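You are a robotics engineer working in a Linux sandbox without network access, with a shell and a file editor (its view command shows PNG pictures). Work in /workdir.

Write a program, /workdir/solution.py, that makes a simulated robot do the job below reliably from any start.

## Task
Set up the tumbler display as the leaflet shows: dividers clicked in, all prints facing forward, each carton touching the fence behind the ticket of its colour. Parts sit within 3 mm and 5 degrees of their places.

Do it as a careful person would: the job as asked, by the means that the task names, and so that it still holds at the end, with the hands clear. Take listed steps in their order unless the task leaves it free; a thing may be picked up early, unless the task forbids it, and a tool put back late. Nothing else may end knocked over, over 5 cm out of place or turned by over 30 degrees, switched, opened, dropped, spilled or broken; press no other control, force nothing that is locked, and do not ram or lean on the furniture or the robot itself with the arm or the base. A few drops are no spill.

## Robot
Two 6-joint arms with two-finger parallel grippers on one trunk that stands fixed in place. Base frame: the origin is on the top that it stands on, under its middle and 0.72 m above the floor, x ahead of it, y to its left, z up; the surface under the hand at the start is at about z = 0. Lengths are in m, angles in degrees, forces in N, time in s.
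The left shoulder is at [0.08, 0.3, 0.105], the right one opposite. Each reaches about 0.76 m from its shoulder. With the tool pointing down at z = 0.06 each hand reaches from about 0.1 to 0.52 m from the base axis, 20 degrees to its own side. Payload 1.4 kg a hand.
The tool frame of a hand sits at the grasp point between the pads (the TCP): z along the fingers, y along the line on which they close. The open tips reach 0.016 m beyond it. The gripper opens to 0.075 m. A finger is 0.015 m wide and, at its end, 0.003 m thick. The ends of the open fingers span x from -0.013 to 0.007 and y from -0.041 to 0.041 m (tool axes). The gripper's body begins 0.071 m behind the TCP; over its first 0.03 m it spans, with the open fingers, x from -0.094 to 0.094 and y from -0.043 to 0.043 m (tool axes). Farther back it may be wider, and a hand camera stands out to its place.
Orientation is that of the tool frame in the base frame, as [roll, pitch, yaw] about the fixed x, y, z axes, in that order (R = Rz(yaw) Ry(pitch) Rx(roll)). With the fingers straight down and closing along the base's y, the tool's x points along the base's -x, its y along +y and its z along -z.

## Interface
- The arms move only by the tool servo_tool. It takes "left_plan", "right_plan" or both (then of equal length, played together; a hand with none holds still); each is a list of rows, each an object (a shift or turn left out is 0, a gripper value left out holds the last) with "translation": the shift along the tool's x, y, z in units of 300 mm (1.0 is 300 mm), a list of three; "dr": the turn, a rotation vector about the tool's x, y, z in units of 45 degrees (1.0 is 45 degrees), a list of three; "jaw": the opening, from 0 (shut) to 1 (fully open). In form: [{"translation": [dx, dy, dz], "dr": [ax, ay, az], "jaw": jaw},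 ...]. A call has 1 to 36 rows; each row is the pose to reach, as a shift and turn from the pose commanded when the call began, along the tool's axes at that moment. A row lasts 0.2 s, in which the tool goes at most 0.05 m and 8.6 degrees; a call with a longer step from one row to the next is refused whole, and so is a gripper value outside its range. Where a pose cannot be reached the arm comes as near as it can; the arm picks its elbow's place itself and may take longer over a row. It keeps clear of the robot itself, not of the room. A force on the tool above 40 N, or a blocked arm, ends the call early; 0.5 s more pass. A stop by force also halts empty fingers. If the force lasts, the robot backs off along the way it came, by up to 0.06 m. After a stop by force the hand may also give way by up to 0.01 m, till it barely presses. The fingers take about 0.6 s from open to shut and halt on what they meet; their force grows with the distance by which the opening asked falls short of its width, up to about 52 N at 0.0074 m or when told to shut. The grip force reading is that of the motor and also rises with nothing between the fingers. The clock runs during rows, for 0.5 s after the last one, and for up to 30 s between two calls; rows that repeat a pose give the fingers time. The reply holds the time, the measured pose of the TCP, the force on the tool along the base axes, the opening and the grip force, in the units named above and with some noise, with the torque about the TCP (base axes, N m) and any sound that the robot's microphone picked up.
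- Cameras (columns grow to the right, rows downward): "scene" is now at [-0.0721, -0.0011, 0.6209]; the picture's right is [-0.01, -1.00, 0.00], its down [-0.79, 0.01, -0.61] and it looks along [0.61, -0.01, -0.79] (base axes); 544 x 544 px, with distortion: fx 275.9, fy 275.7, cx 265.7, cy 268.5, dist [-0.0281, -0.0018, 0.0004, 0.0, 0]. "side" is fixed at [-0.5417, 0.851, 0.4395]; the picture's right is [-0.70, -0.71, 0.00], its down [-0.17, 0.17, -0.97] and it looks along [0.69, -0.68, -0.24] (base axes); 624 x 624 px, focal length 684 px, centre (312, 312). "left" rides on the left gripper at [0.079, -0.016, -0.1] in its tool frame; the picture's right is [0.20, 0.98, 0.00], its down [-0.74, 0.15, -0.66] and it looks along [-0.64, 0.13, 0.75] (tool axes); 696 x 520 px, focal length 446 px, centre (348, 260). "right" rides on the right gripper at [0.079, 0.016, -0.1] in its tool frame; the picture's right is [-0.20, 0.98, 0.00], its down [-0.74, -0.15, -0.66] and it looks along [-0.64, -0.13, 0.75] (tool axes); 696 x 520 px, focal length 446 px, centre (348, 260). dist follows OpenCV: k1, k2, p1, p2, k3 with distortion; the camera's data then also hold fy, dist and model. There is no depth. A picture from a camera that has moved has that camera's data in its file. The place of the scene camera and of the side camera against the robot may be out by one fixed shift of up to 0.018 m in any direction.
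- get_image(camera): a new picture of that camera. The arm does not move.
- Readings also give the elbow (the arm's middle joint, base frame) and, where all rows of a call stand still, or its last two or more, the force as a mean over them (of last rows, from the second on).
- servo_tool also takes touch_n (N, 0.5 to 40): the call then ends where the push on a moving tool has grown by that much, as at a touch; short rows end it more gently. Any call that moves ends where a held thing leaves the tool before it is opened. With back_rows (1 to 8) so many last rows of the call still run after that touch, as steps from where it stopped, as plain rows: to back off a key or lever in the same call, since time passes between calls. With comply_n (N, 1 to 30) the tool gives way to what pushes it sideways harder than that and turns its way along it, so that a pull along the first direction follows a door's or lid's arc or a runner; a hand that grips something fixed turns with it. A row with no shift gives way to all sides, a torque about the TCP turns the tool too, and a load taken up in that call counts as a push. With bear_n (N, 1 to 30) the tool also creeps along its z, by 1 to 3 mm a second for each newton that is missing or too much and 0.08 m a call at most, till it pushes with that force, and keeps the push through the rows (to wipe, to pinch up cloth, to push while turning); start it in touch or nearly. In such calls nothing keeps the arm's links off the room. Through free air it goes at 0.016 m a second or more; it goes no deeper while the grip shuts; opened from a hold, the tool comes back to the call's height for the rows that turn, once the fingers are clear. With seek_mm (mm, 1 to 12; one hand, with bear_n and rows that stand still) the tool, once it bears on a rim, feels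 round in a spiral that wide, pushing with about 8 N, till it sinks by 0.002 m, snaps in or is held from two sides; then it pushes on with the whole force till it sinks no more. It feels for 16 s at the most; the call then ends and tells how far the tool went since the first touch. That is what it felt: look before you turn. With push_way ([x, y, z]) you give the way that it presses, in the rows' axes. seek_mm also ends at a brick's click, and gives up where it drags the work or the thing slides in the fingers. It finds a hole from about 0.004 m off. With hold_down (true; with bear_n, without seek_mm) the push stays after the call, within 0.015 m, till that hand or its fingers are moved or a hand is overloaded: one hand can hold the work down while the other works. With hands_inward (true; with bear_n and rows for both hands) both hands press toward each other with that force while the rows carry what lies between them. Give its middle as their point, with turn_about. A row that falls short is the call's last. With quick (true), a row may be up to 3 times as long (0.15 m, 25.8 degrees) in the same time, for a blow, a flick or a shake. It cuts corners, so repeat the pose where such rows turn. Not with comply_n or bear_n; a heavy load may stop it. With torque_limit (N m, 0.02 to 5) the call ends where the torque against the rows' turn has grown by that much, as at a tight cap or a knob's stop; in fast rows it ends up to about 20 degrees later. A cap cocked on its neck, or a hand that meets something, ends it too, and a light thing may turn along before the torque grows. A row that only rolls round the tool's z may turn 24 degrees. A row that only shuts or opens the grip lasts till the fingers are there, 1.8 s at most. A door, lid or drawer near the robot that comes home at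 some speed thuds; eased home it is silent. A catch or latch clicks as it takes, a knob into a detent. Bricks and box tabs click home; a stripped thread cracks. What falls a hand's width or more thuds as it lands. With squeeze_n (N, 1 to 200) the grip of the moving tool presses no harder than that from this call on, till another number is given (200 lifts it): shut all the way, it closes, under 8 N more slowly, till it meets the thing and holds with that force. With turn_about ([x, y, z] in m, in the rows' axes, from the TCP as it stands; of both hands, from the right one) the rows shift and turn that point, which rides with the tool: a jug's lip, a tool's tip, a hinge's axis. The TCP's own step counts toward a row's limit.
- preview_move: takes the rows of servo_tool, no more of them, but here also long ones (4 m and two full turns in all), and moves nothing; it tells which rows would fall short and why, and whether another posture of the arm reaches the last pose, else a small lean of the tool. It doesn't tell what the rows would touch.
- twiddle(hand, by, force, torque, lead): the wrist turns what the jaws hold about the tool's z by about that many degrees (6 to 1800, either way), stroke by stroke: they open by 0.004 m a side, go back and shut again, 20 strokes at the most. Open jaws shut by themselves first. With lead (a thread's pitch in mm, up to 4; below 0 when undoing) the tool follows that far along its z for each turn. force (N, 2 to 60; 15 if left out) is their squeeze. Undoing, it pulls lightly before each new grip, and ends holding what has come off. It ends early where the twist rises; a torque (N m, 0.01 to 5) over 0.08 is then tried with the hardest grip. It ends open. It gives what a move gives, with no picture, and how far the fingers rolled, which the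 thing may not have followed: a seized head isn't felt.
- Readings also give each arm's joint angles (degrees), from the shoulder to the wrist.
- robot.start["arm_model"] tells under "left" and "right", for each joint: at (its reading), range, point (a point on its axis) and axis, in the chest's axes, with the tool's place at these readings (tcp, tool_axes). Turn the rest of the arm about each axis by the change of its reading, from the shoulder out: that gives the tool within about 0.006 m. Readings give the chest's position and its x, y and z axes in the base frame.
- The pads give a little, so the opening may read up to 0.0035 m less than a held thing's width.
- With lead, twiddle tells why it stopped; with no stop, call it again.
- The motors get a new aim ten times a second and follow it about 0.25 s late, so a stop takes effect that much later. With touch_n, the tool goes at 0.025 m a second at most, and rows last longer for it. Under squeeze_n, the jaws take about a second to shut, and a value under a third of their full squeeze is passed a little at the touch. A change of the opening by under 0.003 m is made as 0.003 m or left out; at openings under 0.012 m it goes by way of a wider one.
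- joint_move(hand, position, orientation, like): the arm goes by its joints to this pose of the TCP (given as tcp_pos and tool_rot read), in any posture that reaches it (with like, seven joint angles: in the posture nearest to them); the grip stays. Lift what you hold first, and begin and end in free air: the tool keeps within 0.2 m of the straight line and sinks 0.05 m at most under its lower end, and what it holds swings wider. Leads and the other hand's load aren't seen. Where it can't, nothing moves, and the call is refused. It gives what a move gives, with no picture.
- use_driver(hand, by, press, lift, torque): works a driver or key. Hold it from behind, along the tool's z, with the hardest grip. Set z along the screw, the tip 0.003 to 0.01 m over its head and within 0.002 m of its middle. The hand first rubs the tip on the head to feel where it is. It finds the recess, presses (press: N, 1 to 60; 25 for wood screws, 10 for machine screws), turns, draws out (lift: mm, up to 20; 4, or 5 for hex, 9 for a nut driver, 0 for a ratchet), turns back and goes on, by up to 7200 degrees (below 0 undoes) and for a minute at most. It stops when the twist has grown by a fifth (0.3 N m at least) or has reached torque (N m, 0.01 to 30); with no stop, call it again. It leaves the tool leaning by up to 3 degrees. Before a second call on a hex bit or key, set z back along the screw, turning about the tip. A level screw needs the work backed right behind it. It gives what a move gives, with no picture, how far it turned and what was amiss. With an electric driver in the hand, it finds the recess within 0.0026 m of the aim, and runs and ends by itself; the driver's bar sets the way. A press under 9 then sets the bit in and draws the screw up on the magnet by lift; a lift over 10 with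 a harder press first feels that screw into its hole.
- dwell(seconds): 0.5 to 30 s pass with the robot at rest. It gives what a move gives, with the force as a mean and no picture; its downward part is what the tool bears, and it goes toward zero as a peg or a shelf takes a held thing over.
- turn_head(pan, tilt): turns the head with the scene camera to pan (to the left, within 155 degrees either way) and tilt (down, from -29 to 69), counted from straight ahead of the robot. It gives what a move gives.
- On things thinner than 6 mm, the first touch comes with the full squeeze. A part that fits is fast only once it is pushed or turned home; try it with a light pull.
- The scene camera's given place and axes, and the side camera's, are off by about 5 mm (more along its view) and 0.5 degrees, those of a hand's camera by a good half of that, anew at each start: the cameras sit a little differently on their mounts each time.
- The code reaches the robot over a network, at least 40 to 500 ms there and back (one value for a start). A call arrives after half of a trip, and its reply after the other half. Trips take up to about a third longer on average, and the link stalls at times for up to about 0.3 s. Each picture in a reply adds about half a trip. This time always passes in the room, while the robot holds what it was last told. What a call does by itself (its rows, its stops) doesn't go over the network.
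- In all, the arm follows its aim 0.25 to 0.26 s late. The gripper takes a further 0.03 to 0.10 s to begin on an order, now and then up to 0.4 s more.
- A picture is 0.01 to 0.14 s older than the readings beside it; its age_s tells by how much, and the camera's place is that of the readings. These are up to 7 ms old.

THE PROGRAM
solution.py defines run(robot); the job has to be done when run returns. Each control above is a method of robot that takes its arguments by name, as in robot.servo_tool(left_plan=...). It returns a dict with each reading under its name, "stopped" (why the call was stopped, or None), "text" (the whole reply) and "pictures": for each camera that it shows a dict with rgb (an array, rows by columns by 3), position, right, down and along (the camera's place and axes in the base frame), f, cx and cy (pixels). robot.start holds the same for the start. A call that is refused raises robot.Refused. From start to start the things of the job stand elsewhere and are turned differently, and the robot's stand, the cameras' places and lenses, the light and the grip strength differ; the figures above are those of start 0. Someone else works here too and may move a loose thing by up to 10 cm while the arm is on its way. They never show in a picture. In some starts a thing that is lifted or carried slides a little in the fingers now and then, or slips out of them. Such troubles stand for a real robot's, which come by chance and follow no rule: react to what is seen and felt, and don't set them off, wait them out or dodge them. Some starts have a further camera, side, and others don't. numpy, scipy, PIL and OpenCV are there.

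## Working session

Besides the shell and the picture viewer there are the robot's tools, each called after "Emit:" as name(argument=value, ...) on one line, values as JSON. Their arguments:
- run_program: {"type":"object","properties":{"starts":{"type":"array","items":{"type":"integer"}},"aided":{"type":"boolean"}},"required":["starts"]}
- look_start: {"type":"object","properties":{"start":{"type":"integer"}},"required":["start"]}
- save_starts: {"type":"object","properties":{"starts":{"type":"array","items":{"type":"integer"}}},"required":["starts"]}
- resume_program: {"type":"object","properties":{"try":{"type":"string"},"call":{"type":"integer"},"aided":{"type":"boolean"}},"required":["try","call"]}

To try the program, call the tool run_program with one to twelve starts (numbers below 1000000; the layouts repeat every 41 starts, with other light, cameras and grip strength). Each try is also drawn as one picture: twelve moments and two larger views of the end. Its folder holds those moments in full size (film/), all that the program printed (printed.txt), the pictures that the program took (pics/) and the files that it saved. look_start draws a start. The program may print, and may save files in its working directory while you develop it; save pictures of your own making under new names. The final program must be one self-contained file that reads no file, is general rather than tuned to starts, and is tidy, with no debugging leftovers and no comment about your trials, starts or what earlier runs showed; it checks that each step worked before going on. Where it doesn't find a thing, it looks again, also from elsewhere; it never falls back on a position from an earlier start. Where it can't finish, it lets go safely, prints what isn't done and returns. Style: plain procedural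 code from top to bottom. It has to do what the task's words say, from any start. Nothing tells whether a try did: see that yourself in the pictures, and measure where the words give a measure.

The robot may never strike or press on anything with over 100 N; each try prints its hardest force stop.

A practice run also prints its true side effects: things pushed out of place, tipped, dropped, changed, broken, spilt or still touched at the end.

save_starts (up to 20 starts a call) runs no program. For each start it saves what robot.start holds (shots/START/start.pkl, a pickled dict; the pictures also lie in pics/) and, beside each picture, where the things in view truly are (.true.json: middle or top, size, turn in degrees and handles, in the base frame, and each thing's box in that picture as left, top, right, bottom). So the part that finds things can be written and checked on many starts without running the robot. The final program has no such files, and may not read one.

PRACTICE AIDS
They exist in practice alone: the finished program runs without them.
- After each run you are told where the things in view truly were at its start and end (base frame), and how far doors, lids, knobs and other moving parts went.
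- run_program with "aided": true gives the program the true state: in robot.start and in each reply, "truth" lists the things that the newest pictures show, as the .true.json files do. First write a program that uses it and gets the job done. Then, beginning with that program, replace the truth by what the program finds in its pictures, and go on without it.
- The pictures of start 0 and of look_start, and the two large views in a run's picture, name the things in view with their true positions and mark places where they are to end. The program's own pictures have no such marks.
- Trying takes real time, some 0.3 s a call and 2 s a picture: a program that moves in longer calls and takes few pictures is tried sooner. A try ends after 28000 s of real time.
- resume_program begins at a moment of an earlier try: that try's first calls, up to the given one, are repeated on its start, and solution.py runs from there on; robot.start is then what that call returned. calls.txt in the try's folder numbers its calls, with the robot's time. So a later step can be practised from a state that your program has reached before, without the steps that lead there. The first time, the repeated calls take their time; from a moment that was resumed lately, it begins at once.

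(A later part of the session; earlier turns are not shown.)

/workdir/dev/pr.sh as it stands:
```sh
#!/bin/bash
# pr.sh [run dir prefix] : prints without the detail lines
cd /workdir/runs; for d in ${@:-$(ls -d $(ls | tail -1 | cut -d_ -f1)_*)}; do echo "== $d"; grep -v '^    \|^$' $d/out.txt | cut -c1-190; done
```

```bash
cd /workdir/dev; ./pr.sh 023_start8 | cut -c1-150
```

```text
== 023_start8
  deck ease -1.0
   candidate [323.9 12.7 0.0 | -0.0 -0.0 -139.9] [0.50 0.50 7.15 0.04]
DRAG right [0.0 72.0 38.0 | -180.0 0.0 0.0] 6 of 6 [303.9 -27.3 0.0 | -0.0 -0.0 160.1] [323.9 12.7 0.0 | -0.0 -0.0 -139.9]
  gripped 0.012 [0.1 0.5 -0.2 | -0.0 -0.1 0.0]
  drag 1 [-3.9 0.1 0.0 | -0.0 0.0 -15.7] lag [0.1 0.5 -0.2 | -0.0 -0.1 0.0] grip [-1.8 -0.4 -0.3 | 0.6 3.7 -4.2] 0.0135 [-7.4 -5.7 -2.2]
  drag 3 [-10.4 2.2 0.0 | 0.0 0.0 -26.8] lag [-12.8 1.5 -0.2 | -0.0 -0.1 -13.5] grip [-3.2 -1.2 -0.3 | -0.1 3.6 -12.3] 0.0177 [-3.6 -2.2 -0.2]
  drag 5 [21.8 25.4 0.0 | 0.0 0.0 -35.4] lag [-15.4 1.8 -0.2 | -0.1 -0.1 -22.6] grip [-4.1 -1.1 -4.2 | 1.2 4.4 -19.1] 0.0204 [-2.9 -5.8 -0.1]
  drag 5 [13.7 23.5 0.0 | 0.0 0.0 -26.0] lag [-18.7 14.3 -0.2 | -0.1 -0.1 -29.2] grip [-5.7 -1.0 -5.1 | 3.0 5.8 -26.2] 0.0246 [-1.7 -9.9  0.1]
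  drag 5 [2.4 15.3 0.0 | 0.0 0.0 -12.8] lag [-24.9 28.9 -0.2 | -0.1 -0.1 -37.8] grip [-7.7 -1.1 -5.2 | 3.8 5.4 -29.8] 0.0279 [ 3.7 -7.6  0.4]
  drag 5 [-5.3 3.8 0.0 | 0.0 0.0 -1.0] lag [-25.0 38.7 -0.2 | -0.1 -0.1 -42.6] grip [-8.6 -1.0 -4.7 | 4.7 3.3 -30.2] 0.0291 [12.7 -3.7  3.1]
  deck ease 0.499999794177711
PLAN header 0 0.4054962100846198 right 0 [80.0 -0.0 160.0 | -137.9 0.0 115.7]
  gripped 0.0033 [-1.9 1.0 -1.2 | -0.0 0.0 -0.2]
  ways [32.8 33.3 21.4 21.8] 1 -1
  offset [-1.6 3.5 49.6 | 4.6 2.0 -0.4] sd [0.4 0.4 0.5 | 0.2 0.2 0.2] [0.5 1.1 0.4]
  TRUE header in deck [1.9 68.0 155.0] believed [1.8 68.5 155.0] tilt 5 yaw 0 [0.056, 0.254]
  offset [-2.5 3.3 36.5 | 5.0 3.1 0.1] sd [0.3 0.4 0.4 | 0.2 0.2 0.2] [2.6 0.4 1.7]
  TRUE header in deck [1.9 66.6 143.0] believed [2.8 66.6 143.6] tilt 5 yaw 1 [0.043, 0.243]
  offset [-0.6 0.4 19.8 | 4.7 4.0 -0.2] sd [0.3 0.5 0.4 | 0.2 0.2 0.2] [2.5 3.  0.3]
  TRUE header in deck [6.3 63.9 129.0] believed [6.3 64.7 128.6] tilt 6 yaw 1 [0.026, 0.231]
  offset [-0.6 0.3 2.0 | 0.0 0.9 -0.3] sd [0.4 0.8 0.4 | 0.3 0.2 0.2] [-1.5 -2.4  5.5]
  TRUE header in deck [0.3 72.2 104.0] believed [0.8 72.3 104.0] tilt 1 yaw 0 [0.007, 0.201]
  press 5 [1.3 -1.9 -1.7 | -0.3 -0.3 -0.1] [0.5 0.7 3.1] []
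  offset [-0.3 0.7 2.7 | 0.2 0.3 -0.2] sd [0.4 0.8 0.4 | 0.3 0.2 0.2] [-1.1 -0.7 -3. ]
  TRUE header in deck [0.3 72.2 105.0] believed [0.3 72.3 104.7] tilt 1 yaw 0 [0.009, 0.201]
  placed [0.3 0.7 0.1 | -1.0 -0.2 -0.3]
  TRUE header in deck [-0.5 74.3 102.0] believed [-0.1 74.3 102.1] tilt 1 yaw 0 [0.007, 0.197]
PLAN divider 0 -99 0.9081632653061225 left 0 [0.0 0.0 35.0 | 0.0 150.0 0.0]
  gripped 0.003 [-0.3 -0.7 0.1 | -0.1 -0.0 -0.0]
  ways [19.1 19.2 4.0 4.4] -1 -1
  offset [1.5 -0.9 38.5 | 6.8 -4.9 -0.2] sd [0.4 0.2 0.5 | 0.3 0.5 0.2] [-1.   1.2 -0.1]
  TRUE divider 0 in deck [-94.4 7.3 77.0] believed [-94.5 7.0 77.6] tilt 8 yaw 90 [0.045, 0.11]
  offset [5.0 -1.3 15.3 | 6.7 -5.6 -0.5] sd [0.4 0.2 0.5 | 0.2 0.5 0.2] [-2.8  2.1  0.4]
  TRUE divider 0 in deck [-93.7 9.5 55.0] believed [-93.9 10.1 54.9] tilt 9 yaw 90 [0.022, 0.088]
  offset [0.0 0.7 2.4 | 7.5 -5.5 -0.1] sd [0.4 0.3 0.4 | 0.2 0.5 0.3] [ 2.2 -1.4 -0.8]
  TRUE divider 0 in deck [-95.7 4.4 42.0] believed [-95.8 5.1 41.9] tilt 10 yaw 90 [0.008, 0.076]
  offset [-0.3 0.1 1.2 | 0.2 0.1 0.2] sd [0.3 0.3 0.4 | 0.2 0.5 0.3] [-0.1 -0.2  2.2]
  TRUE divider 0 in deck [-99.3 7.9 37.0] believed [-99.0 7.8 37.2] tilt 1 yaw 90 [0.009, 0.066]
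  press 12 [-1.1 1.4 -1.8 | 0.3 0.5 0.1] [ 0.8 -0.8 12. ] ['heard: snap']
  offset [0.2 0.3 -0.0 | 0.1 0.5 0.1] sd [0.4 0.3 0.4 | 0.2 0.5 0.3] [ 0.1  0.4 -0.9]
  TRUE divider 0 in deck [-99.3 7.9 36.0] believed [-99.3 8.4 36.0] tilt 0 yaw 90 [0.008, 0.064]
  placed [0.1 0.2 -0.3 | -0.1 0.4 0.0]
  TRUE divider 0 in deck [-99.3 7.9 36.0] believed [-99.3 8.3 35.7] tilt 0 yaw 90 [0.008, 0.064]
PLAN divider 1 -33 0.9081632653061225 left 0 [0.0 0.0 35.0 | 0.0 150.0 0.0]
  gripped 0.003 [0.7 -0.1 0.1 | -0.2 0.1 -0.1]
  ways [18.1 18.1 4.2 4.5] -1 -1
  offset [3.8 -0.0 34.2 | 7.2 -7.2 -1.1] sd [0.3 0.2 0.4 | 0.2 0.4 0.2] [-0.8  0.1 -0.3]
  TRUE divider 1 in deck [-29.3 8.2 74.0] believed [-28.4 8.0 74.6] tilt 10 yaw 90 [0.04, 0.109]
  offset [3.7 -0.4 16.2 | 7.0 -5.9 -0.3] sd [0.3 0.2 0.4 | 0.2 0.4 0.2] [-1.1 -0.3  0.6]
  TRUE divider 1 in deck [-29.3 8.2 56.0] believed [-28.7 8.6 56.0] tilt 9 yaw 90 [0.022, 0.089]
  offset [0.1 0.7 2.6 | 7.2 -5.9 -0.1] sd [0.3 0.3 0.4 | 0.2 0.5 0.3] [ 3.2 -3.5  0.4]
  TRUE divider 1 in deck [-30.6 5.3 42.0] believed [-29.8 5.0 42.3] tilt 9 yaw 91 [0.008, 0.075]
  offset [0.0 -0.0 1.8 | 0.1 0.1 0.3] sd [0.4 0.3 0.4 | 0.2 0.5 0.3] [-0.8  0.7  2.9]
  TRUE divider 1 in deck [-33.5 8.0 37.0] believed [-32.9 8.1 37.8] tilt 0 yaw 91 [0.009, 0.065]
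  press 12 [-1.1 1.3 -1.0 | 0.5 0.4 0.3] [ 1.9 -1.6 14.1] ['heard: snap']
  offset [-0.3 -0.1 0.7 | 0.2 0.2 0.3] sd [0.4 0.3 0.4 | 0.2 0.5 0.3] [-1.7  2.6 -2.1]
  TRUE divider 1 in deck [-33.5 8.0 36.0] believed [-32.9 7.8 36.7] tilt 0 yaw 91 [0.008, 0.064]
  placed [-0.4 0.1 0.2 | 0.0 0.2 0.2]
  TRUE divider 1 in deck [-33.5 8.0 36.0] believed [-33.1 7.7 36.2] tilt 0 yaw 91 [0.008, 0.064]
PLAN divider 2 33 0.9081632653061225 left 0 [0.0 0.0 35.0 | 0.0 150.0 0.0]
  gripped 0.003 [0.1 -0.8 1.0 | -0.4 0.0 -0.1]
  ways [17.7 17.7 2.9 3.2] -1 -1
  offset [2.3 0.3 38.5 | 7.7 -5.4 -1.0] sd [0.2 0.2 0.3 | 0.2 0.3 0.2] [-1.  1. -1.]
  TRUE divider 2 in deck [36.5 8.3 77.0] believed [37.3 7.4 77.8] tilt 9 yaw 90 [0.045, 0.11]
  offset [4.6 -1.9 16.7 | 6.8 -5.6 -0.6] sd [0.2 0.2 0.2 | 0.2 0.3 0.2] [ 2.1 -3.   1.7]
  TRUE divider 2 in deck [38.5 10.5 56.0] believed [38.9 9.6 56.3] tilt 9 yaw 90 [0.023, 0.089]
  offset [-0.0 0.7 2.2 | 7.3 -5.7 -0.1] sd [0.2 0.3 0.3 | 0.2 0.3 0.2] [ 2.9 -1.7 -1.3]
  TRUE divider 2 in deck [35.2 5.5 41.0] believed [36.2 5.0 41.8] tilt 9 yaw 91 [0.008, 0.075]
  offset [-0.1 -0.1 1.7 | 0.2 0.0 0.2] sd [0.2 0.3 0.2 | 0.2 0.3 0.3] [0.1 0.9 2.6]
  TRUE divider 2 in deck [32.3 8.2 37.0] believed [33.2 7.9 37.7] tilt 0 yaw 91 [0.009, 0.065]
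  press 12 [-2.1 0.9 -1.6 | 0.1 0.4 0.1] [-2.8  3.2 11.1] ['heard: snap']
  offset [0.1 -0.1 0.7 | 0.0 -0.3 0.2] sd [0.2 0.3 0.3 | 0.2 0.3 0.3] [ 0.9 -0.8 -0.7]
  TRUE divider 2 in deck [32.3 8.2 36.0] believed [33.1 7.9 36.7] tilt 0 yaw 91 [0.008, 0.064]
  placed [0.2 0.1 0.6 | -0.1 -0.5 0.2]
  TRUE divider 2 in deck [32.3 8.2 36.0] believed [32.9 7.9 36.6] tilt 0 yaw 91 [0.008, 0.064]
PLAN divider 3 99 0.9081632653061225 left 0 [0.0 0.0 35.0 | 0.0 150.0 0.0]
  gripped 0.003 [0.4 0.0 0.4 | -0.2 -0.1 0.1]
  ways [17.6 17.7 4.4 4.4] -1 -1
  offset [3.3 0.2 38.6 | 7.5 -5.6 -0.5] sd [0.3 0.2 0.4 | 0.2 0.4 0.2] [-0.7  1.1 -0.8]
  TRUE divider 3 in deck [102.2 9.9 77.0] believed [103.0 8.4 78.0] tilt 9 yaw 90 [0.044, 0.11]
  offset [3.6 -1.0 15.6 | 7.1 -5.7 -0.6] sd [0.3 0.2 0.3 | 0.2 0.4 0.2] [ 0.  -0.6 -0.2]
  TRUE divider 3 in deck [103.7 10.0 54.0] believed [104.1 8.6 55.1] tilt 9 yaw 90 [0.021, 0.088]
  offset [-0.4 0.4 3.0 | 7.4 -6.1 -0.3] sd [0.3 0.2 0.4 | 0.2 0.4 0.2] [ 2.2 -1.5  0.3]
  TRUE divider 3 in deck [102.4 5.7 42.0] believed [102.6 4.4 42.8] tilt 9 yaw 90 [0.008, 0.075]
  offset [-0.1 -0.5 2.3 | 0.5 -0.1 0.1] sd [0.3 0.3 0.3 | 0.2 0.4 0.2] [-0.7  1.8  2.1]
  TRUE divider 3 in deck [98.7 9.1 37.0] believed [99.8 7.8 38.3] tilt 0 yaw 91 [0.009, 0.065]
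  press 12 [-1.3 1.2 -0.4 | 0.4 0.3 0.2] [ 0.8 -0.5 14. ] ['heard: snap']
  offset [-0.3 -0.3 1.2 | 0.1 -0.3 0.2] sd [0.3 0.3 0.3 | 0.2 0.4 0.3] [-1.   0.9  0.9]
  TRUE divider 3 in deck [98.7 9.1 36.0] believed [99.4 7.6 37.2] tilt 0 yaw 91 [0.008, 0.064]
  placed [-0.3 -0.1 0.9 | 0.2 -0.3 0.2]
  TRUE divider 3 in deck [98.7 9.1 36.0] believed [99.2 7.6 36.9] tilt 0 yaw 91 [0.008, 0.064]
PLAN fence 0 0.6678210859986238 left 0 [-16.5 0.0 34.0 | 0.0 180.0 0.0]
  gripped 0.0021 [-0.5 3.9 0.8 | -1.0 0.1 0.1]
  ways [9.6 2.8 12.3 1.6] 1 -1
  offset [-4.6 0.9 34.2 | 5.2 5.1 0.4] sd [0.5 0.2 0.5 | 0.3 0.3 0.2] [ 1.  -0.2  0.9]
  TRUE fence in deck [-3.8 -53.9 67.0] believed [-2.6 -53.8 68.3] tilt 7 yaw 1 [0.041, 0.094]
  offset [-2.1 -0.4 14.2 | 5.1 2.5 0.1] sd [0.5 0.2 0.4 | 0.2 0.3 0.2] [-0.2  0.2  0.2]
  TRUE fence in deck [-1.6 -54.5 43.0] believed [-1.2 -54.4 43.6] tilt 6 yaw 0 [0.021, 0.065]
  offset [0.9 0.5 1.7 | 5.8 2.6 0.2] sd [0.5 0.3 0.4 | 0.4 0.3 0.2] [1.5 0.6 0. ]
  TRUE fence in deck [0.5 -53.8 31.0] believed [1.9 -54.0 31.3] tilt 7 yaw 1 [0.009, 0.053]
  offset [0.9 -0.0 0.5 | -0.2 0.5 -0.1] sd [1.4 0.4 1.1 | 0.5 1.0 0.2] [-1.   0.6  1.7]
  TRUE fence in deck [0.4 -52.3 25.0] believed [1.0 -52.0 25.5] tilt 1 yaw 0 [0.007, 0.043]
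  press 5 [0.2 0.2 -0.0 | -0.1 0.3 -0.1] [ 0.7 -1.9  7.8] []
  offset [-0.2 0.1 0.8 | -0.0 0.3 0.0] sd [1.8 0.5 1.4 | 0.6 1.3 0.3] [-1.   0.5 -0.1]
  TRUE fence in deck [-0.3 -51.7 25.0] believed [-0.1 -51.9 25.8] tilt 1 yaw 0 [0.007, 0.043]
  placed [-0.2 -0.1 0.6 | 3.3 0.2 0.2]
  TRUE fence in deck [-0.3 -53.1 25.0] believed [-0.2 -53.2 25.6] tilt 5 yaw 0 [0.007, 0.043]
PLAN yellow carton -66 -inf left 0 [0.0 0.0 101.8 | 0.0 120.0 0.0]
TURN yellow carton right [388.4 -463.8 0.0 | 0.0 0.0 101.2] 0.9081632653061225 0.9081632653061225
  gripped 0.0552 [0.7 0.7 0.6 | 0.1 0.1 -0.3]
  set [-1.6 -0.6 2.0 | -0.5 0.3 -0.1] [ 2.  -3.5  5.1]
PLAN yellow carton -66 0.9081632653061225 right 0 [0.0 0.0 104.0 | -173.9 0.0 46.6]
  gripped 0.0552 [0.6 -0.1 1.2 | 0.0 -0.0 -0.2]
  offset [4.3 16.1 76.3 | 0.8 -1.2 -0.7] sd [0.3 1.0 0.6 | 0.4 0.1 0.2] [0.8 0.4 0.5]
  TRUE yellow carton in deck [-62.7 -7.1 155.0] believed [-63.0 -7.3 156.8] tilt 1 yaw 0 [0.092, 0.219]
  offset [0.8 5.9 49.3 | -0.2 -0.4 -0.1] sd [0.3 0.9 0.5 | 0.4 0.1 0.2] [2.5 3.5 1.5]
  TRUE yellow carton in deck [-65.9 -16.5 129.0] believed [-65.6 -16.4 129.8] tilt 1 yaw 0 [0.066, 0.192]
  offset [-0.1 3.6 4.1 | -0.8 -0.3 -0.1] sd [0.3 0.3 0.2 | 0.2 0.1 0.2] [ 1.  -0.9 -1.4]
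  TRUE yellow carton in deck [-65.9 -17.9 84.0] believed [-66.5 -18.0 84.5] tilt 1 yaw 0 [0.021, 0.147]
  offset [-0.2 -1.0 0.5 | -0.2 0.0 0.0] sd [0.3 0.3 0.2 | 0.2 0.1 0.2] [1.4 2.5 1.8]
  TRUE yellow carton in deck [-65.7 -23.5 81.0] believed [-66.1 -23.3 81.0] tilt 0 yaw 0 [0.018, 0.143]
  placed [0.2 -0.7 -0.1 | -0.2 -0.2 -0.2]
  TRUE yellow carton in deck [-66.4 -22.8 81.0] believed [-66.1 -23.0 80.4] tilt 0 yaw 0 [0.018, 0.143]
PLAN pink carton 0 -inf left 0 [0.0 0.0 101.8 | 0.0 120.0 0.0]
TURN pink carton right [345.5 -402.2 0.0 | -0.0 -0.0 -172.7] 0.5842094335754868 0.9081632653061225
  gripped 0.0552 [-0.9 -1.5 0.9 | -0.2 -0.0 0.2]
  set [0.3 0.2 0.6 | 0.2 0.3 0.0] [-4.1 -0.9  1.6]
PLAN pink carton 0 0.9081632653061225 right 0 [0.0 0.0 104.0 | -173.9 0.0 46.6]
  gripped 0.0552 [2.7 1.2 0.5 | 0.1 0.5 0.2]
  offset [0.1 8.4 76.3 | 0.3 0.2 -0.1] sd [0.3 0.8 0.6 | 0.3 0.1 0.2] [ 1.   0.4 -0.9]
  TRUE pink carton in deck [1.2 -14.8 156.0] believed [0.4 -14.4 156.8] tilt 1 yaw 0 [0.093, 0.219]
  offset [1.1 4.0 51.7 | -0.6 -0.3 -0.0] sd [0.3 0.4 0.3 | 0.2 0.1 0.2] [1.4 1.1 0.5]
  TRUE pink carton in deck [0.6 -18.4 131.0] believed [0.7 -17.8 132.2] tilt 0 yaw 0 [0.069, 0.194]
  offset [1.0 5.1 3.4 | -0.0 -0.1 -0.0] sd [0.3 0.3 0.2 | 0.2 0.1 0.2] [ 0.8  1.3 -2.7]
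  TRUE pink carton in deck [1.3 -17.6 84.0] believed [1.0 -17.4 83.9] tilt 1 yaw 0 [0.021, 0.147]
  offset [1.2 -0.6 0.9 | 0.0 -0.1 -0.0] sd [0.2 0.3 0.2 | 0.2 0.1 0.2] [0.3 0.4 1.6]
  TRUE pink carton in deck [0.8 -24.0 81.0] believed [1.1 -23.1 81.4] tilt 1 yaw 0 [0.018, 0.144]
  placed [0.6 -0.4 0.2 | -0.4 0.3 -0.1]
  TRUE pink carton in deck [1.5 -23.3 81.0] believed [1.0 -22.5 80.7] tilt 0 yaw 0 [0.018, 0.143]
PLAN blue carton 66 -inf left 0 [0.0 0.0 101.8 | 0.0 120.0 0.0]
TURN blue carton right [383.2 -192.2 0.0 | 0.0 0.0 157.9] 0.9081632653061225 0.9483418367346939
  gripped 0.0552 [1.8 0.2 0.7 | 0.1 0.2 -0.3]
  set [0.0 0.7 0.5 | -0.1 0.1 -0.2] [ 1.7 -0.7  3.4]
PLAN blue carton 66 0.9483418367346939 right 0 [0.0 0.0 104.7 | -176.5 0.0 35.1]
  gripped 0.0552 [1.2 0.2 1.4 | 0.1 0.1 -0.2]
  offset [5.4 4.2 73.1 | 0.1 -0.1 -0.9] sd [0.3 0.4 0.3 | 0.2 0.1 0.2] [-0.1 -0.4 -1.7]
  TRUE blue carton in deck [71.4 -18.7 153.0] believed [71.3 -18.4 153.6] tilt 1 yaw 0 [0.09, 0.216]
  offset [1.2 3.8 51.2 | -0.0 0.0 -0.1] sd [0.2 0.3 0.3 | 0.2 0.1 0.2] [ 1.   1.4 -0.4]
  TRUE blue carton in deck [66.5 -19.6 131.0] believed [67.2 -18.6 131.7] tilt 1 yaw 1 [0.069, 0.194]
  offset [-0.4 4.2 4.6 | 0.2 0.1 0.1] sd [0.2 0.3 0.2 | 0.2 0.1 0.2] [ 1.2  0.7 -0.9]
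  TRUE blue carton in deck [65.8 -18.9 85.0] believed [65.7 -18.5 85.1] tilt 1 yaw 1 [0.023, 0.148]
  offset [-3.8 -0.4 1.4 | -0.1 1.6 -0.2] sd [0.7 0.3 0.3 | 0.2 0.2 0.3] [-0.9  0.1  0.5]
  TRUE blue carton in deck [64.5 -23.2 81.0] believed [64.0 -22.8 81.9] tilt 0 yaw 0 [0.018, 0.143]
  placed [-2.7 -0.3 -0.1 | -0.0 0.6 0.0]
  TRUE blue carton in deck [63.8 -22.5 81.0] believed [64.0 -22.8 80.3] tilt 0 yaw 0 [0.018, 0.143]
PLAN yellow ticket -66 0.8806182900987196 right 0 [0.0 0.0 34.7 | -176.5 0.0 35.1]
  gripped 0.0021 [-1.6 -0.5 0.5 | 0.3 0.1 -0.1]
  ways [-8.2 9.3] 1 -1
  offset [0.9 6.5 39.3 | 17.3 5.4 1.0] sd [0.5 0.2 0.5 | 0.4 0.9 0.3] [ 1.1  0.4 -0.3]
  TRUE yellow ticket in deck [-62.4 -75.8 66.0] believed [-63.2 -74.9 66.5] tilt 19 yaw 2 [0.046, 0.087]
  offset [-3.8 1.4 16.9 | 16.6 6.8 1.2] sd [0.5 0.2 0.4 | 0.3 0.8 0.3] [1.  1.1 1. ]
  TRUE yellow ticket in deck [-67.2 -80.9 44.0] believed [-67.4 -79.9 44.8] tilt 19 yaw 2 [0.023, 0.065]
  offset [-0.8 0.9 7.1 | 16.6 7.4 0.7] sd [0.6 0.2 0.7 | 0.3 0.9 0.3] [1.8 3.2 1. ]
  TRUE yellow ticket in deck [-63.7 -80.1 34.0] believed [-64.1 -80.2 35.2] tilt 19 yaw 2 [0.013, 0.055]
  offset [0.3 0.9 6.9 | 17.1 0.5 0.2] sd [0.5 0.2 0.9 | 0.4 0.9 0.4] [-0.2 -3.4 -0.3]
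  TRUE yellow ticket in deck [-65.1 -80.1 31.0] believed [-65.5 -79.6 32.1] tilt 19 yaw 0 [0.013, 0.05]
  guided [-0.0 -0.2 1.6 | -5.5 0.7 -0.2]
  TRUE yellow ticket in deck [-65.3 -74.5 26.0] believed [-65.8 -73.3 27.5] tilt 5 yaw 0 [0.007, 0.045]
  stopped: None ['right hand out of reach, approached as far as the arm can: row 4 (row 4: the arm would meet the other arm; short by 0.007 m and 0.0 
  placed [-0.0 -0.3 1.5 | -6.0 0.7 0.1]
  TRUE yellow ticket in deck [-65.3 -74.5 26.0] believed [-65.8 -73.4 27.4] tilt 5 yaw 0 [0.007, 0.045]
PLAN pink ticket 0 0.739359894068886 right 0 [0.0 0.0 35.4 | -178.5 0.0 23.5]
  gripped 0.0021 [-1.8 -0.5 0.7 | 1.1 -0.5 -0.0]
  ways [6.6 10.8] 1 -1
  offset [-2.6 0.8 41.5 | 16.9 8.5 1.6] sd [0.6 0.2 0.5 | 0.3 0.7 0.3] [-0.4  1.2  0.2]
  TRUE pink ticket in deck [0.0 -82.1 70.0] believed [0.5 -80.8 69.9] tilt 20 yaw 3 [0.048, 0.091]
  offset [-5.0 1.3 19.9 | 16.7 7.1 0.8] sd [0.5 0.1 0.4 | 0.3 0.6 0.3] [-1.3 -3.7 -0.5]
  TRUE pink ticket in deck [-2.8 -80.8 47.0] believed [-2.4 -79.9 47.8] tilt 19 yaw 2 [0.026, 0.068]
  offset [-0.2 0.8 7.6 | 16.7 7.2 0.6] sd [0.5 0.2 0.4 | 0.3 0.6 0.3] [1.9 0.6 2.1]
  TRUE pink ticket in deck [2.8 -80.6 34.0] believed [2.4 -80.3 35.6] tilt 20 yaw 2 [0.013, 0.056]
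  offset [0.5 0.7 7.7 | 17.2 0.2 0.3] sd [0.5 0.2 0.9 | 0.3 0.7 0.3] [ 0.2 -2.5 -0.5]
  TRUE pink ticket in deck [0.7 -79.9 32.0] believed [0.6 -80.0 32.9] tilt 19 yaw 0 [0.013, 0.05]
  guided [-0.2 -0.4 1.2 | -6.1 -0.2 0.3]
  TRUE pink ticket in deck [-0.3 -73.6 26.0] believed [-0.3 -73.4 27.1] tilt 5 yaw 0 [0.007, 0.045]
  placed [-0.0 -0.7 1.5 | -6.5 -0.1 0.5]
  TRUE pink ticket in deck [-0.3 -73.6 26.0] believed [-0.1 -73.6 27.3] tilt 5 yaw 0 [0.007, 0.045]
PLAN blue ticket 66 0.95262242997861 right 0 [0.0 0.0 35.4 | -178.5 0.0 23.5]
  gripped 0.0021 [-2.1 -0.4 2.0 | 0.7 -0.5 -0.1]
  ways [11.0 10.8] -1 -1
  offset [6.9 0.4 48.6 | 17.2 -7.5 -1.1] sd [1.4 0.4 2.3 | 0.4 1.6 0.4] [ 0.5 -0.5  0.3]
  TRUE blue ticket in deck [70.0 -80.3 72.0] believed [70.2 -81.1 76.7] tilt 20 yaw -2 [0.051, 0.094]
  offset [5.9 -1.4 16.8 | 16.4 -6.4 -1.2] sd [1.2 0.3 2.0 | 0.4 1.4 0.3] [-0.9  1.   0.5]
  TRUE blue ticket in deck [69.3 -81.1 41.0] believed [69.6 -82.6 44.5] tilt 20 yaw -2 [0.019, 0.062]
  offset [4.7 -0.8 10.7 | 17.3 -7.3 -0.8] sd [1.2 0.3 1.9 | 0.4 1.4 0.3] [-3.4 -2.2  1.7]
  TRUE blue ticket in deck [67.2 -80.4 35.0] believed [68.1 -82.2 38.6] tilt 21 yaw -2 [0.013, 0.056]
  offset [2.3 2.9 17.3 | 16.6 -6.3 -1.1] sd [1.1 0.3 1.9 | 0.4 1.3 0.3] [-1.5 -2.  -0.6]
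  TRUE blue ticket in deck [65.0 -77.0 40.0] believed [66.0 -78.4 45.0] tilt 20 yaw -3 [0.019, 0.061]
  offset [4.4 -1.1 11.4 | 17.3 -7.2 -0.6] sd [1.1 0.3 1.8 | 0.4 1.3 0.3] [-4.  -4.3  1.3]
  TRUE blue ticket in deck [67.2 -80.4 35.0] believed [67.8 -82.5 39.3] tilt 21 yaw -2 [0.013, 0.056]
  offset [4.4 -0.2 18.3 | 16.7 -6.3 -1.0] sd [1.1 0.3 1.8 | 0.3 1.3 0.3] [0.1 5.  0. ]
  TRUE blue ticket in deck [66.5 -79.8 40.0] believed [68.1 -81.5 45.9] tilt 20 yaw -3 [0.019, 0.062]
  offset [4.7 -1.4 12.0 | 17.4 -7.4 -0.5] sd [1.1 0.3 1.8 | 0.3 1.3 0.3] [-3.7 -3.4  4. ]
  TRUE blue ticket in deck [67.2 -80.4 35.0] believed [68.0 -82.7 40.0] tilt 21 yaw -2 [0.013, 0.057]
  offset [3.1 -1.5 16.2 | 16.1 -6.0 -1.0] sd [1.0 0.3 1.8 | 0.3 1.3 0.3] [-1.1  1.9  0.3]
  TRUE blue ticket in deck [65.8 -80.5 38.0] believed [67.0 -82.5 43.8] tilt 19 yaw -2 [0.016, 0.059]
  offset [2.6 -1.7 12.6 | 17.1 -7.0 -0.6] sd [1.0 0.3 1.7 | 0.3 1.3 0.3] [-3.3 -3.   2.6]
  TRUE blue ticket in deck [64.4 -80.5 35.0] believed [66.1 -82.9 40.5] tilt 21 yaw -2 [0.013, 0.057]
Traceback (most recent call last):
  File "solution.py", line 1327, in run
  File "solution.py", line 1349, in run2
  File "solution.py", line 1039, in insert
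<run_path>.Trouble: the blue ticket does not find its slot
CRASH
```

View /workdir/runs/023_start8/film.png

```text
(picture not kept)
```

```bash
cd /workdir/runs; for s in 0 7; do tail -22 023_start$s/out.txt | cut -c1-170 | grep -v "File\|~~"; done; echo; grep -A60 "PLAN divider 3" 023_start13/out.txt | cut -c1-170 | head -48; grep -A12 "PLAN blue ticket" 023_start8/out.txt | cut -c1-170;  grep -A24 "PLAN blue ticket" 023_start8/out.txt | tail -12 | cut -c1-170
```

```text
    v289 left  yellow ticket MISS 0.52/27 z=0.5 [-0.4 0.2 -0.3 | 0.1 0.0 0.0]
    travel left 1 gap [35 52 38 45 52] [33.2] [25 -30 72 48 0 0]
  placed [-0.1 -0.6 1.2 | -6.9 0.5 -0.1]
  TRUE yellow ticket in deck [-66.4 -73.8 26.0] believed [-65.9 -73.3 27.1] tilt 5 yaw 0 [0.007, 0.045]
PLAN pink ticket 0 0.7429504605893931 right 0 [0.0 0.0 35.4 | -178.5 0.0 23.5]
    travel right 2 gap [18 71 100 103 17] [17.1] [-15 -12 126 70 -15 -105]
    v290 right ticket rack ok 0.61/203 z=2.0 [-3.5 -3.4 0.3 | -0.6 0.7 -0.3]
    v290 right pink ticket MISS 0.62/71 z=1.8 [0.4 0.6 -0.5 | -3.8 0.6 -0.2]
Traceback (most recent call last):
<run_path>.Trouble: the pink ticket is not where it was
CRASH
    v262 left  blue carton ok 0.92/142 z=0.8 [0.1 0.1 -0.2 | 0.1 -0.1 0.0]
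    travel left 0 gap [48 56 91 75 52] [47.9] [25 -30 72 48 0 0]
  placed [-0.9 -0.2 -0.1 | -0.3 0.4 0.0]
  TRUE blue carton in deck [65.2 -23.3 81.0] believed [65.6 -22.4 80.4] tilt 0 yaw 0 [0.018, 0.143]
PLAN yellow ticket -66 0.9245596555763481 right 0 [0.0 0.0 35.4 | -178.5 0.0 23.5]
    travel right 1 gap [15 73 45 49 34] [14.8] [2 -15 127 66 -15 -88]
    v263 right ticket rack ok 0.57/265 z=1.3 [0.8 -2.3 -1.4 | -0.4 -0.1 -0.3]
    v263 right yellow ticket MISS 0.61/71 z=2.1 [0.6 1.3 -0.1 | -3.0 0.1 -0.1]
Traceback (most recent call last):
<run_path>.Trouble: the yellow ticket is not where it was
CRASH

PLAN divider 3 99 0.9226738479806302 left 0 [0.0 0.0 35.7 | 0.0 157.5 0.0]
    travel left 1 gap [4 127 127 126 9] [4.1] [10 -21 131 47 3 8]
    v156 left  divider rack ok 0.95/164 z=2.5 [-4.2 1.7 -3.1 | 0.2 0.9 0.7]
    v156 left  divider 3 ok 0.94/81 z=0.2 [0.0 0.0 -0.1 | 0.0 -0.0 0.0]
    v157 left  divider rack ok 0.92/151 z=1.7 [-0.3 -1.1 -0.3 | -0.0 0.0 -0.2]
    v157 left  divider 3 ok 0.92/92 z=0.7 [0.4 0.1 -0.2 | 0.1 -0.1 -0.0]
  gripped 0.0029 [0.8 0.0 1.2 | -0.1 0.1 -0.1]
    v158 left  divider 3 ok 0.85/53 z=0.4 [-0.9 0.0 0.1 | -0.1 -0.1 -0.0]
  ways [17.6 17.7 -9.7 -9.9] -1 -1
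    travel left 1 gap [21 29 79 83 5] [5.2] [-59 33 73 49 -15 -14]
    watch right ('divider 3', 'deck') 120 [3.82 3.89 3.90]
    travel right 0 gap [51 67 62 45 43] [38.3] [17 -43 118 79 -34 -53]
    v159 right deck ok 0.73/330 z=1.3 [1.3 0.8 -3.9 | 0.2 -0.4 0.2]
    v160 left  deck ok 0.65/125 z=1.9 [1.4 3.9 3.2 | 0.6 -0.4 -0.5]
    v161 right divider 3 ok 0.66/98 z=0.7 [-4.0 0.3 0.0 | 0.2 -0.1 0.0]
    v162 left  divider 3 MISS 0.61/51 z=2.3 [0.5 -0.0 -0.1 | 0.3 0.8 0.9]
  offset [-2.6 4.9 33.9 | 7.5 -5.1 -0.1] sd [0.3 0.5 0.4 | 0.5 0.5 0.6] [-1.5  2.2 -1. ]
  TRUE divider 3 in deck [99.3 6.4 74.0] believed [98.0 2.8 73.0] tilt 9 yaw 91 [0.041, 0.106]
    v163 right deck ok 0.73/341 z=0.4 [-0.1 -0.0 -0.1 | 0.0 -0.0 0.0]
    v164 left  deck ok 0.70/135 z=0.8 [-0.5 -0.5 -0.1 | -0.1 -0.1 -0.0]
    v165 right divider 3 ok 0.67/92 z=0.8 [-0.4 0.2 0.7 | 0.1 0.1 -0.0]
    v166 left  divider 3 MISS 0.65/51 z=2.4 [0.2 -0.4 0.4 | 0.1 0.9 1.0]
  offset [4.8 2.3 16.3 | 7.3 -5.6 -0.2] sd [0.3 0.5 0.5 | 0.5 0.5 0.6] [0.3 2.  0.6]
  TRUE divider 3 in deck [101.6 12.7 56.0] believed [100.7 9.9 55.8] tilt 9 yaw 91 [0.023, 0.089]
    v167 right deck ok 0.67/279 z=0.6 [-0.0 0.1 -0.1 | 0.0 0.0 0.0]
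    v168 left  deck ok 0.82/97 z=0.9 [-0.3 -0.5 -0.6 | -0.2 -0.0 -0.1]
    v169 right divider 3 ok 0.71/91 z=0.5 [0.3 -0.1 0.4 | -0.1 -0.1 -0.2]
    v170 left  divider 3 ok 0.69/51 z=2.5 [0.4 -0.3 0.2 | 0.4 0.8 0.9]
  offset [0.0 -7.9 10.9 | 5.8 -5.8 0.1] sd [0.3 0.2 0.3 | 0.3 0.3 0.2] [ 1.  -3.1  3.1]
  TRUE divider 3 in deck [110.0 8.2 50.0] believed [109.9 5.0 50.6] tilt 9 yaw 90 [0.016, 0.084]
    v171 right deck ok 0.74/341 z=0.2 [0.0 0.0 -0.1 | 0.0 -0.0 0.0]
    v172 left  deck ok 0.72/116 z=1.2 [-1.1 0.4 0.8 | 0.1 -0.0 0.1]
    v173 right divider 3 ok 0.62/93 z=0.6 [-0.5 -0.0 -0.3 | -0.1 -0.1 -0.0]
    v174 left  divider 3 MISS 0.64/51 z=1.3 [0.3 0.1 0.0 | 0.1 0.3 0.1]
  offset [4.6 2.5 14.4 | 6.8 -5.8 -0.4] sd [0.3 0.4 0.4 | 0.3 0.4 0.4] [ 2.2 -4.7  0.8]
  TRUE divider 3 in deck [100.2 12.8 54.0] believed [100.3 9.6 54.0] tilt 9 yaw 90 [0.02, 0.087]
    v175 right deck ok 0.68/266 z=0.3 [-0.0 0.4 -0.0 | 0.0 -0.0 -0.0]
    v176 left  deck ok 0.80/97 z=1.0 [0.7 -0.7 -1.1 | -0.2 -0.1 -0.2]
    v177 right divider 3 ok 0.71/90 z=0.6 [0.3 -0.1 0.4 | -0.2 -0.1 -0.1]
    v178 left  divider 3 ok 0.74/50 z=1.2 [0.4 0.1 0.0 | 0.2 0.2 0.1]
  offset [-0.3 -8.4 10.9 | 5.4 -6.5 -0.7] sd [0.3 0.2 0.3 | 0.3 0.3 0.2] [0.1 0.5 2.9]
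  TRUE divider 3 in deck [110.6 7.5 50.0] believed [110.7 4.3 51.0] tilt 9 yaw 89 [0.016, 0.085]
    v179 right deck ok 0.73/336 z=0.2 [-0.0 -0.0 -0.0 | 0.0 -0.0 0.0]
    v180 left  deck ok 0.74/102 z=1.0 [-0.6 0.6 1.0 | 0.2 -0.0 0.1]
    v181 right divider 3 ok 0.66/93 z=0.7 [-0.7 0.0 -0.1 | -0.0 0.0 -0.0]
    v182 left  divider 3 MISS 0.65/50 z=1.2 [0.4 0.1 -0.0 | 0.1 0.2 0.1]
  offset [3.5 1.2 14.0 | 6.9 -5.5 -0.5] sd [0.3 0.4 0.4 | 0.3 0.4 0.4] [-0.7  2.1 -1.5]
  TRUE divider 3 in deck [102.3 12.0 53.0] believed [101.7 8.7 53.5] tilt 9 yaw 90 [0.02, 0.087]
PLAN blue ticket 66 0.95262242997861 right 0 [0.0 0.0 35.4 | -178.5 0.0 23.5]
    travel right 2 gap [20 52 110 36 17] [17.1] [20 -14 127 61 -14 -68]
    v315 right ticket rack ok 0.61/156 z=1.6 [-1.2 -2.9 0.6 | -0.6 0.3 -0.0]
    v315 right blue ticket ok 0.87/71 z=3.6 [1.1 2.4 -0.0 | -0.9 -0.0 -0.1]
    v316 right ticket rack ok 0.73/139 z=0.9 [0.4 -0.7 -0.3 | -0.1 -0.1 0.1]
    v316 right blue ticket ok 0.91/71 z=0.6 [0.0 0.2 0.1 | 0.3 -0.0 -0.0]
  gripped 0.0021 [-2.1 -0.4 2.0 | 0.7 -0.5 -0.1]
    v317 right blue ticket ok 0.89/47 z=0.8 [-3.5 0.1 -0.1 | 0.1 3.4 -0.0]
  ways [11.0 10.8] -1 -1
    travel right 2 gap [21 72 106 71 16] [16.0] [69 34 71 78 17 27]
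    watch left ('blue ticket', 'deck') 0 []
    v318 right deck ok 0.83/167 z=1.9 [0.3 -0.0 -3.8 | -0.5 -0.3 -0.3]
    v318 right blue ticket ok 0.96/45 z=0.5 [2.0 -0.2 2.6 | -0.2 -1.6 -0.0]
  offset [6.9 0.4 48.6 | 17.2 -7.5 -1.1] sd [1.4 0.4 2.3 | 0.4 1.6 0.4] [ 0.5 -0.5  0.3]
  TRUE blue ticket in deck [70.0 -80.3 72.0] believed [70.2 -81.1 76.7] tilt 20 yaw -2 [0.051, 0.094]
    v319 right deck ok 0.82/121 z=2.0 [-0.4 2.5 1.8 | 0.3 0.2 -0.2]
    v319 right blue ticket ok 0.96/45 z=0.3 [0.3 -0.1 0.4 | 0.0 0.2 0.0]
  offset [5.9 -1.4 16.8 | 16.4 -6.4 -1.2] sd [1.2 0.3 2.0 | 0.4 1.4 0.3] [-0.9  1.   0.5]
  TRUE blue ticket in deck [69.3 -81.1 41.0] believed [69.6 -82.6 44.5] tilt 20 yaw -2 [0.019, 0.062]
    v320 right deck ok 0.77/106 z=1.8 [-1.1 1.1 0.1 | 0.1 0.2 -0.2]
    v320 right blue ticket ok 0.97/44 z=0.3 [0.2 -0.0 0.5 | 0.1 0.3 0.0]
  offset [4.7 -0.8 10.7 | 17.3 -7.3 -0.8] sd [1.2 0.3 1.9 | 0.4 1.4 0.3] [-3.4 -2.2  1.7]
  TRUE blue ticket in deck [67.2 -80.4 35.0] believed [68.1 -82.2 38.6] tilt 21 yaw -2 [0.013, 0.056]
    v321 right deck ok 0.80/115 z=1.8 [1.3 -0.8 -0.2 | -0.1 -0.3 0.1]
    v321 right blue ticket ok 0.94/44 z=0.4 [0.2 -0.1 0.2 | -0.0 0.1 0.1]
```

```bash
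cd /workdir/dev; python3 - <<'E'
import cv2,numpy as np
fs=[('023_start0',290),('023_start7',263),('023_start8',315),('023_start13',161),('023_start13',162),('023_start8',318)]
ims=[cv2.imread(f'../runs/{r}/v{n:03d}.jpg') for r,n in fs]
im=np.vstack([np.hstack(ims[:3]),np.hstack(ims[3:])]); cv2.imwrite('../pics/a.png',im)
E
```

```text
(no output)
```

View /workdir/pics/a.png

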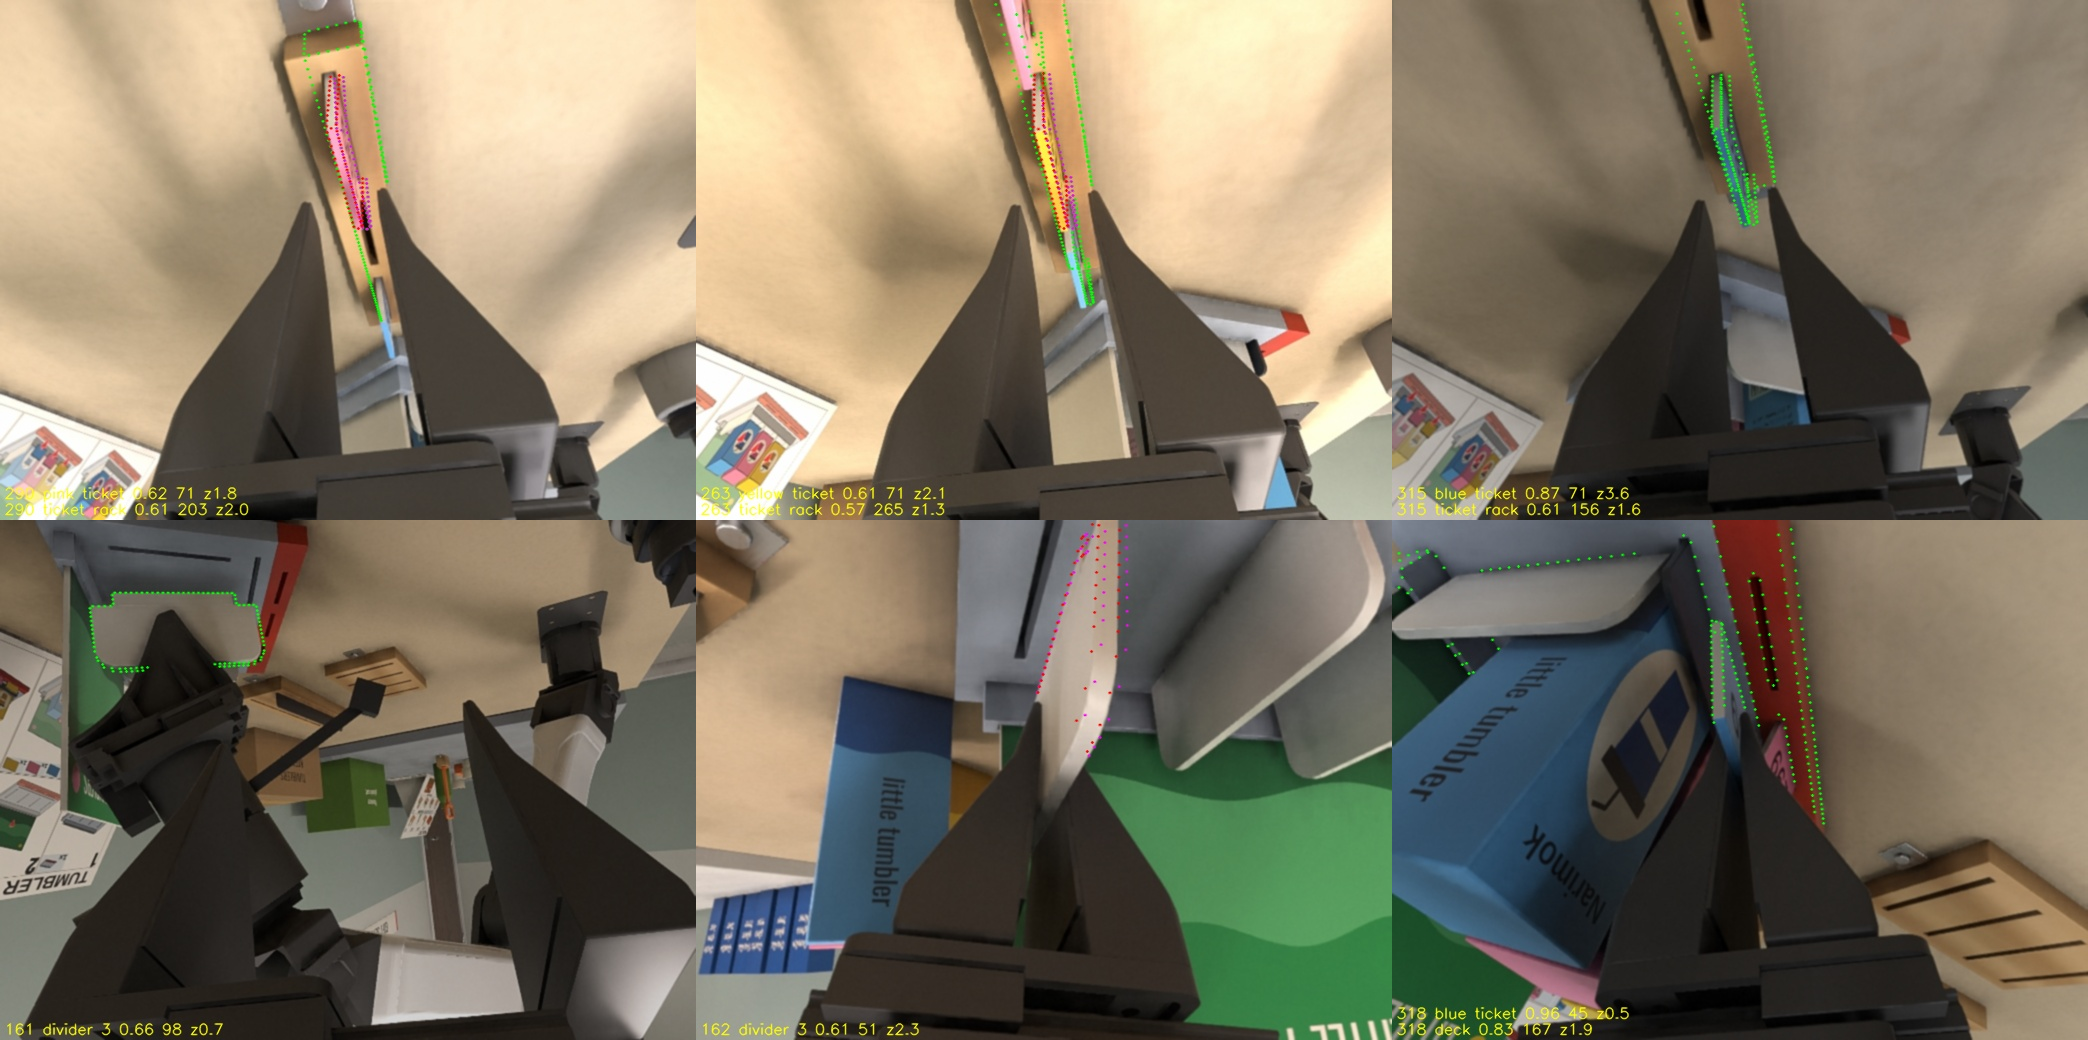

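```bash
cd /workdir/dev; python3 - <<'E'
import cv2,numpy as np
fs=[('023_start13',159),('023_start13',163),('023_start13',160),('023_start13',164)]
ims=[cv2.imread(f'../runs/{r}/v{n:03d}.jpg') for r,n in fs]
a=[cv2.resize(i[:260,:348],None,fx=2,fy=2,interpolation=cv2.INTER_CUBIC) for i in ims[:2]]
im=np.vstack([np.hstack(a),np.hstack(ims[2:])]); cv2.imwrite('../pics/a.png',im)
E
cat rp.py; ls ../runs/023_start13/pics | head -8; ls ../runs/023_start13/pics | wc -l; du -sh ../runs; df -h /workdir | tail -1
```

```text
import json
from PIL import Image
def pics(run):
    out=[]
    for fn in sorted(glob.glob(f'../runs/{run}/pics/*.png')):
        if os.path.basename(fn).startswith('000'): continue
        j=json.load(open(fn[:-4]+'.json')); j['rgb']=np.array(Image.open(fn).convert('RGB')); j['eye']=fn.split('_')[-1][:-4]; out.append(j)
    return out
000_left.json
000_left.png
000_right.json
000_right.png
000_scene.json
000_scene.png
000_side.json
000_side.png
248
1.1G	../runs
/dev/vda        252G  2.9G   79G   4% /
```

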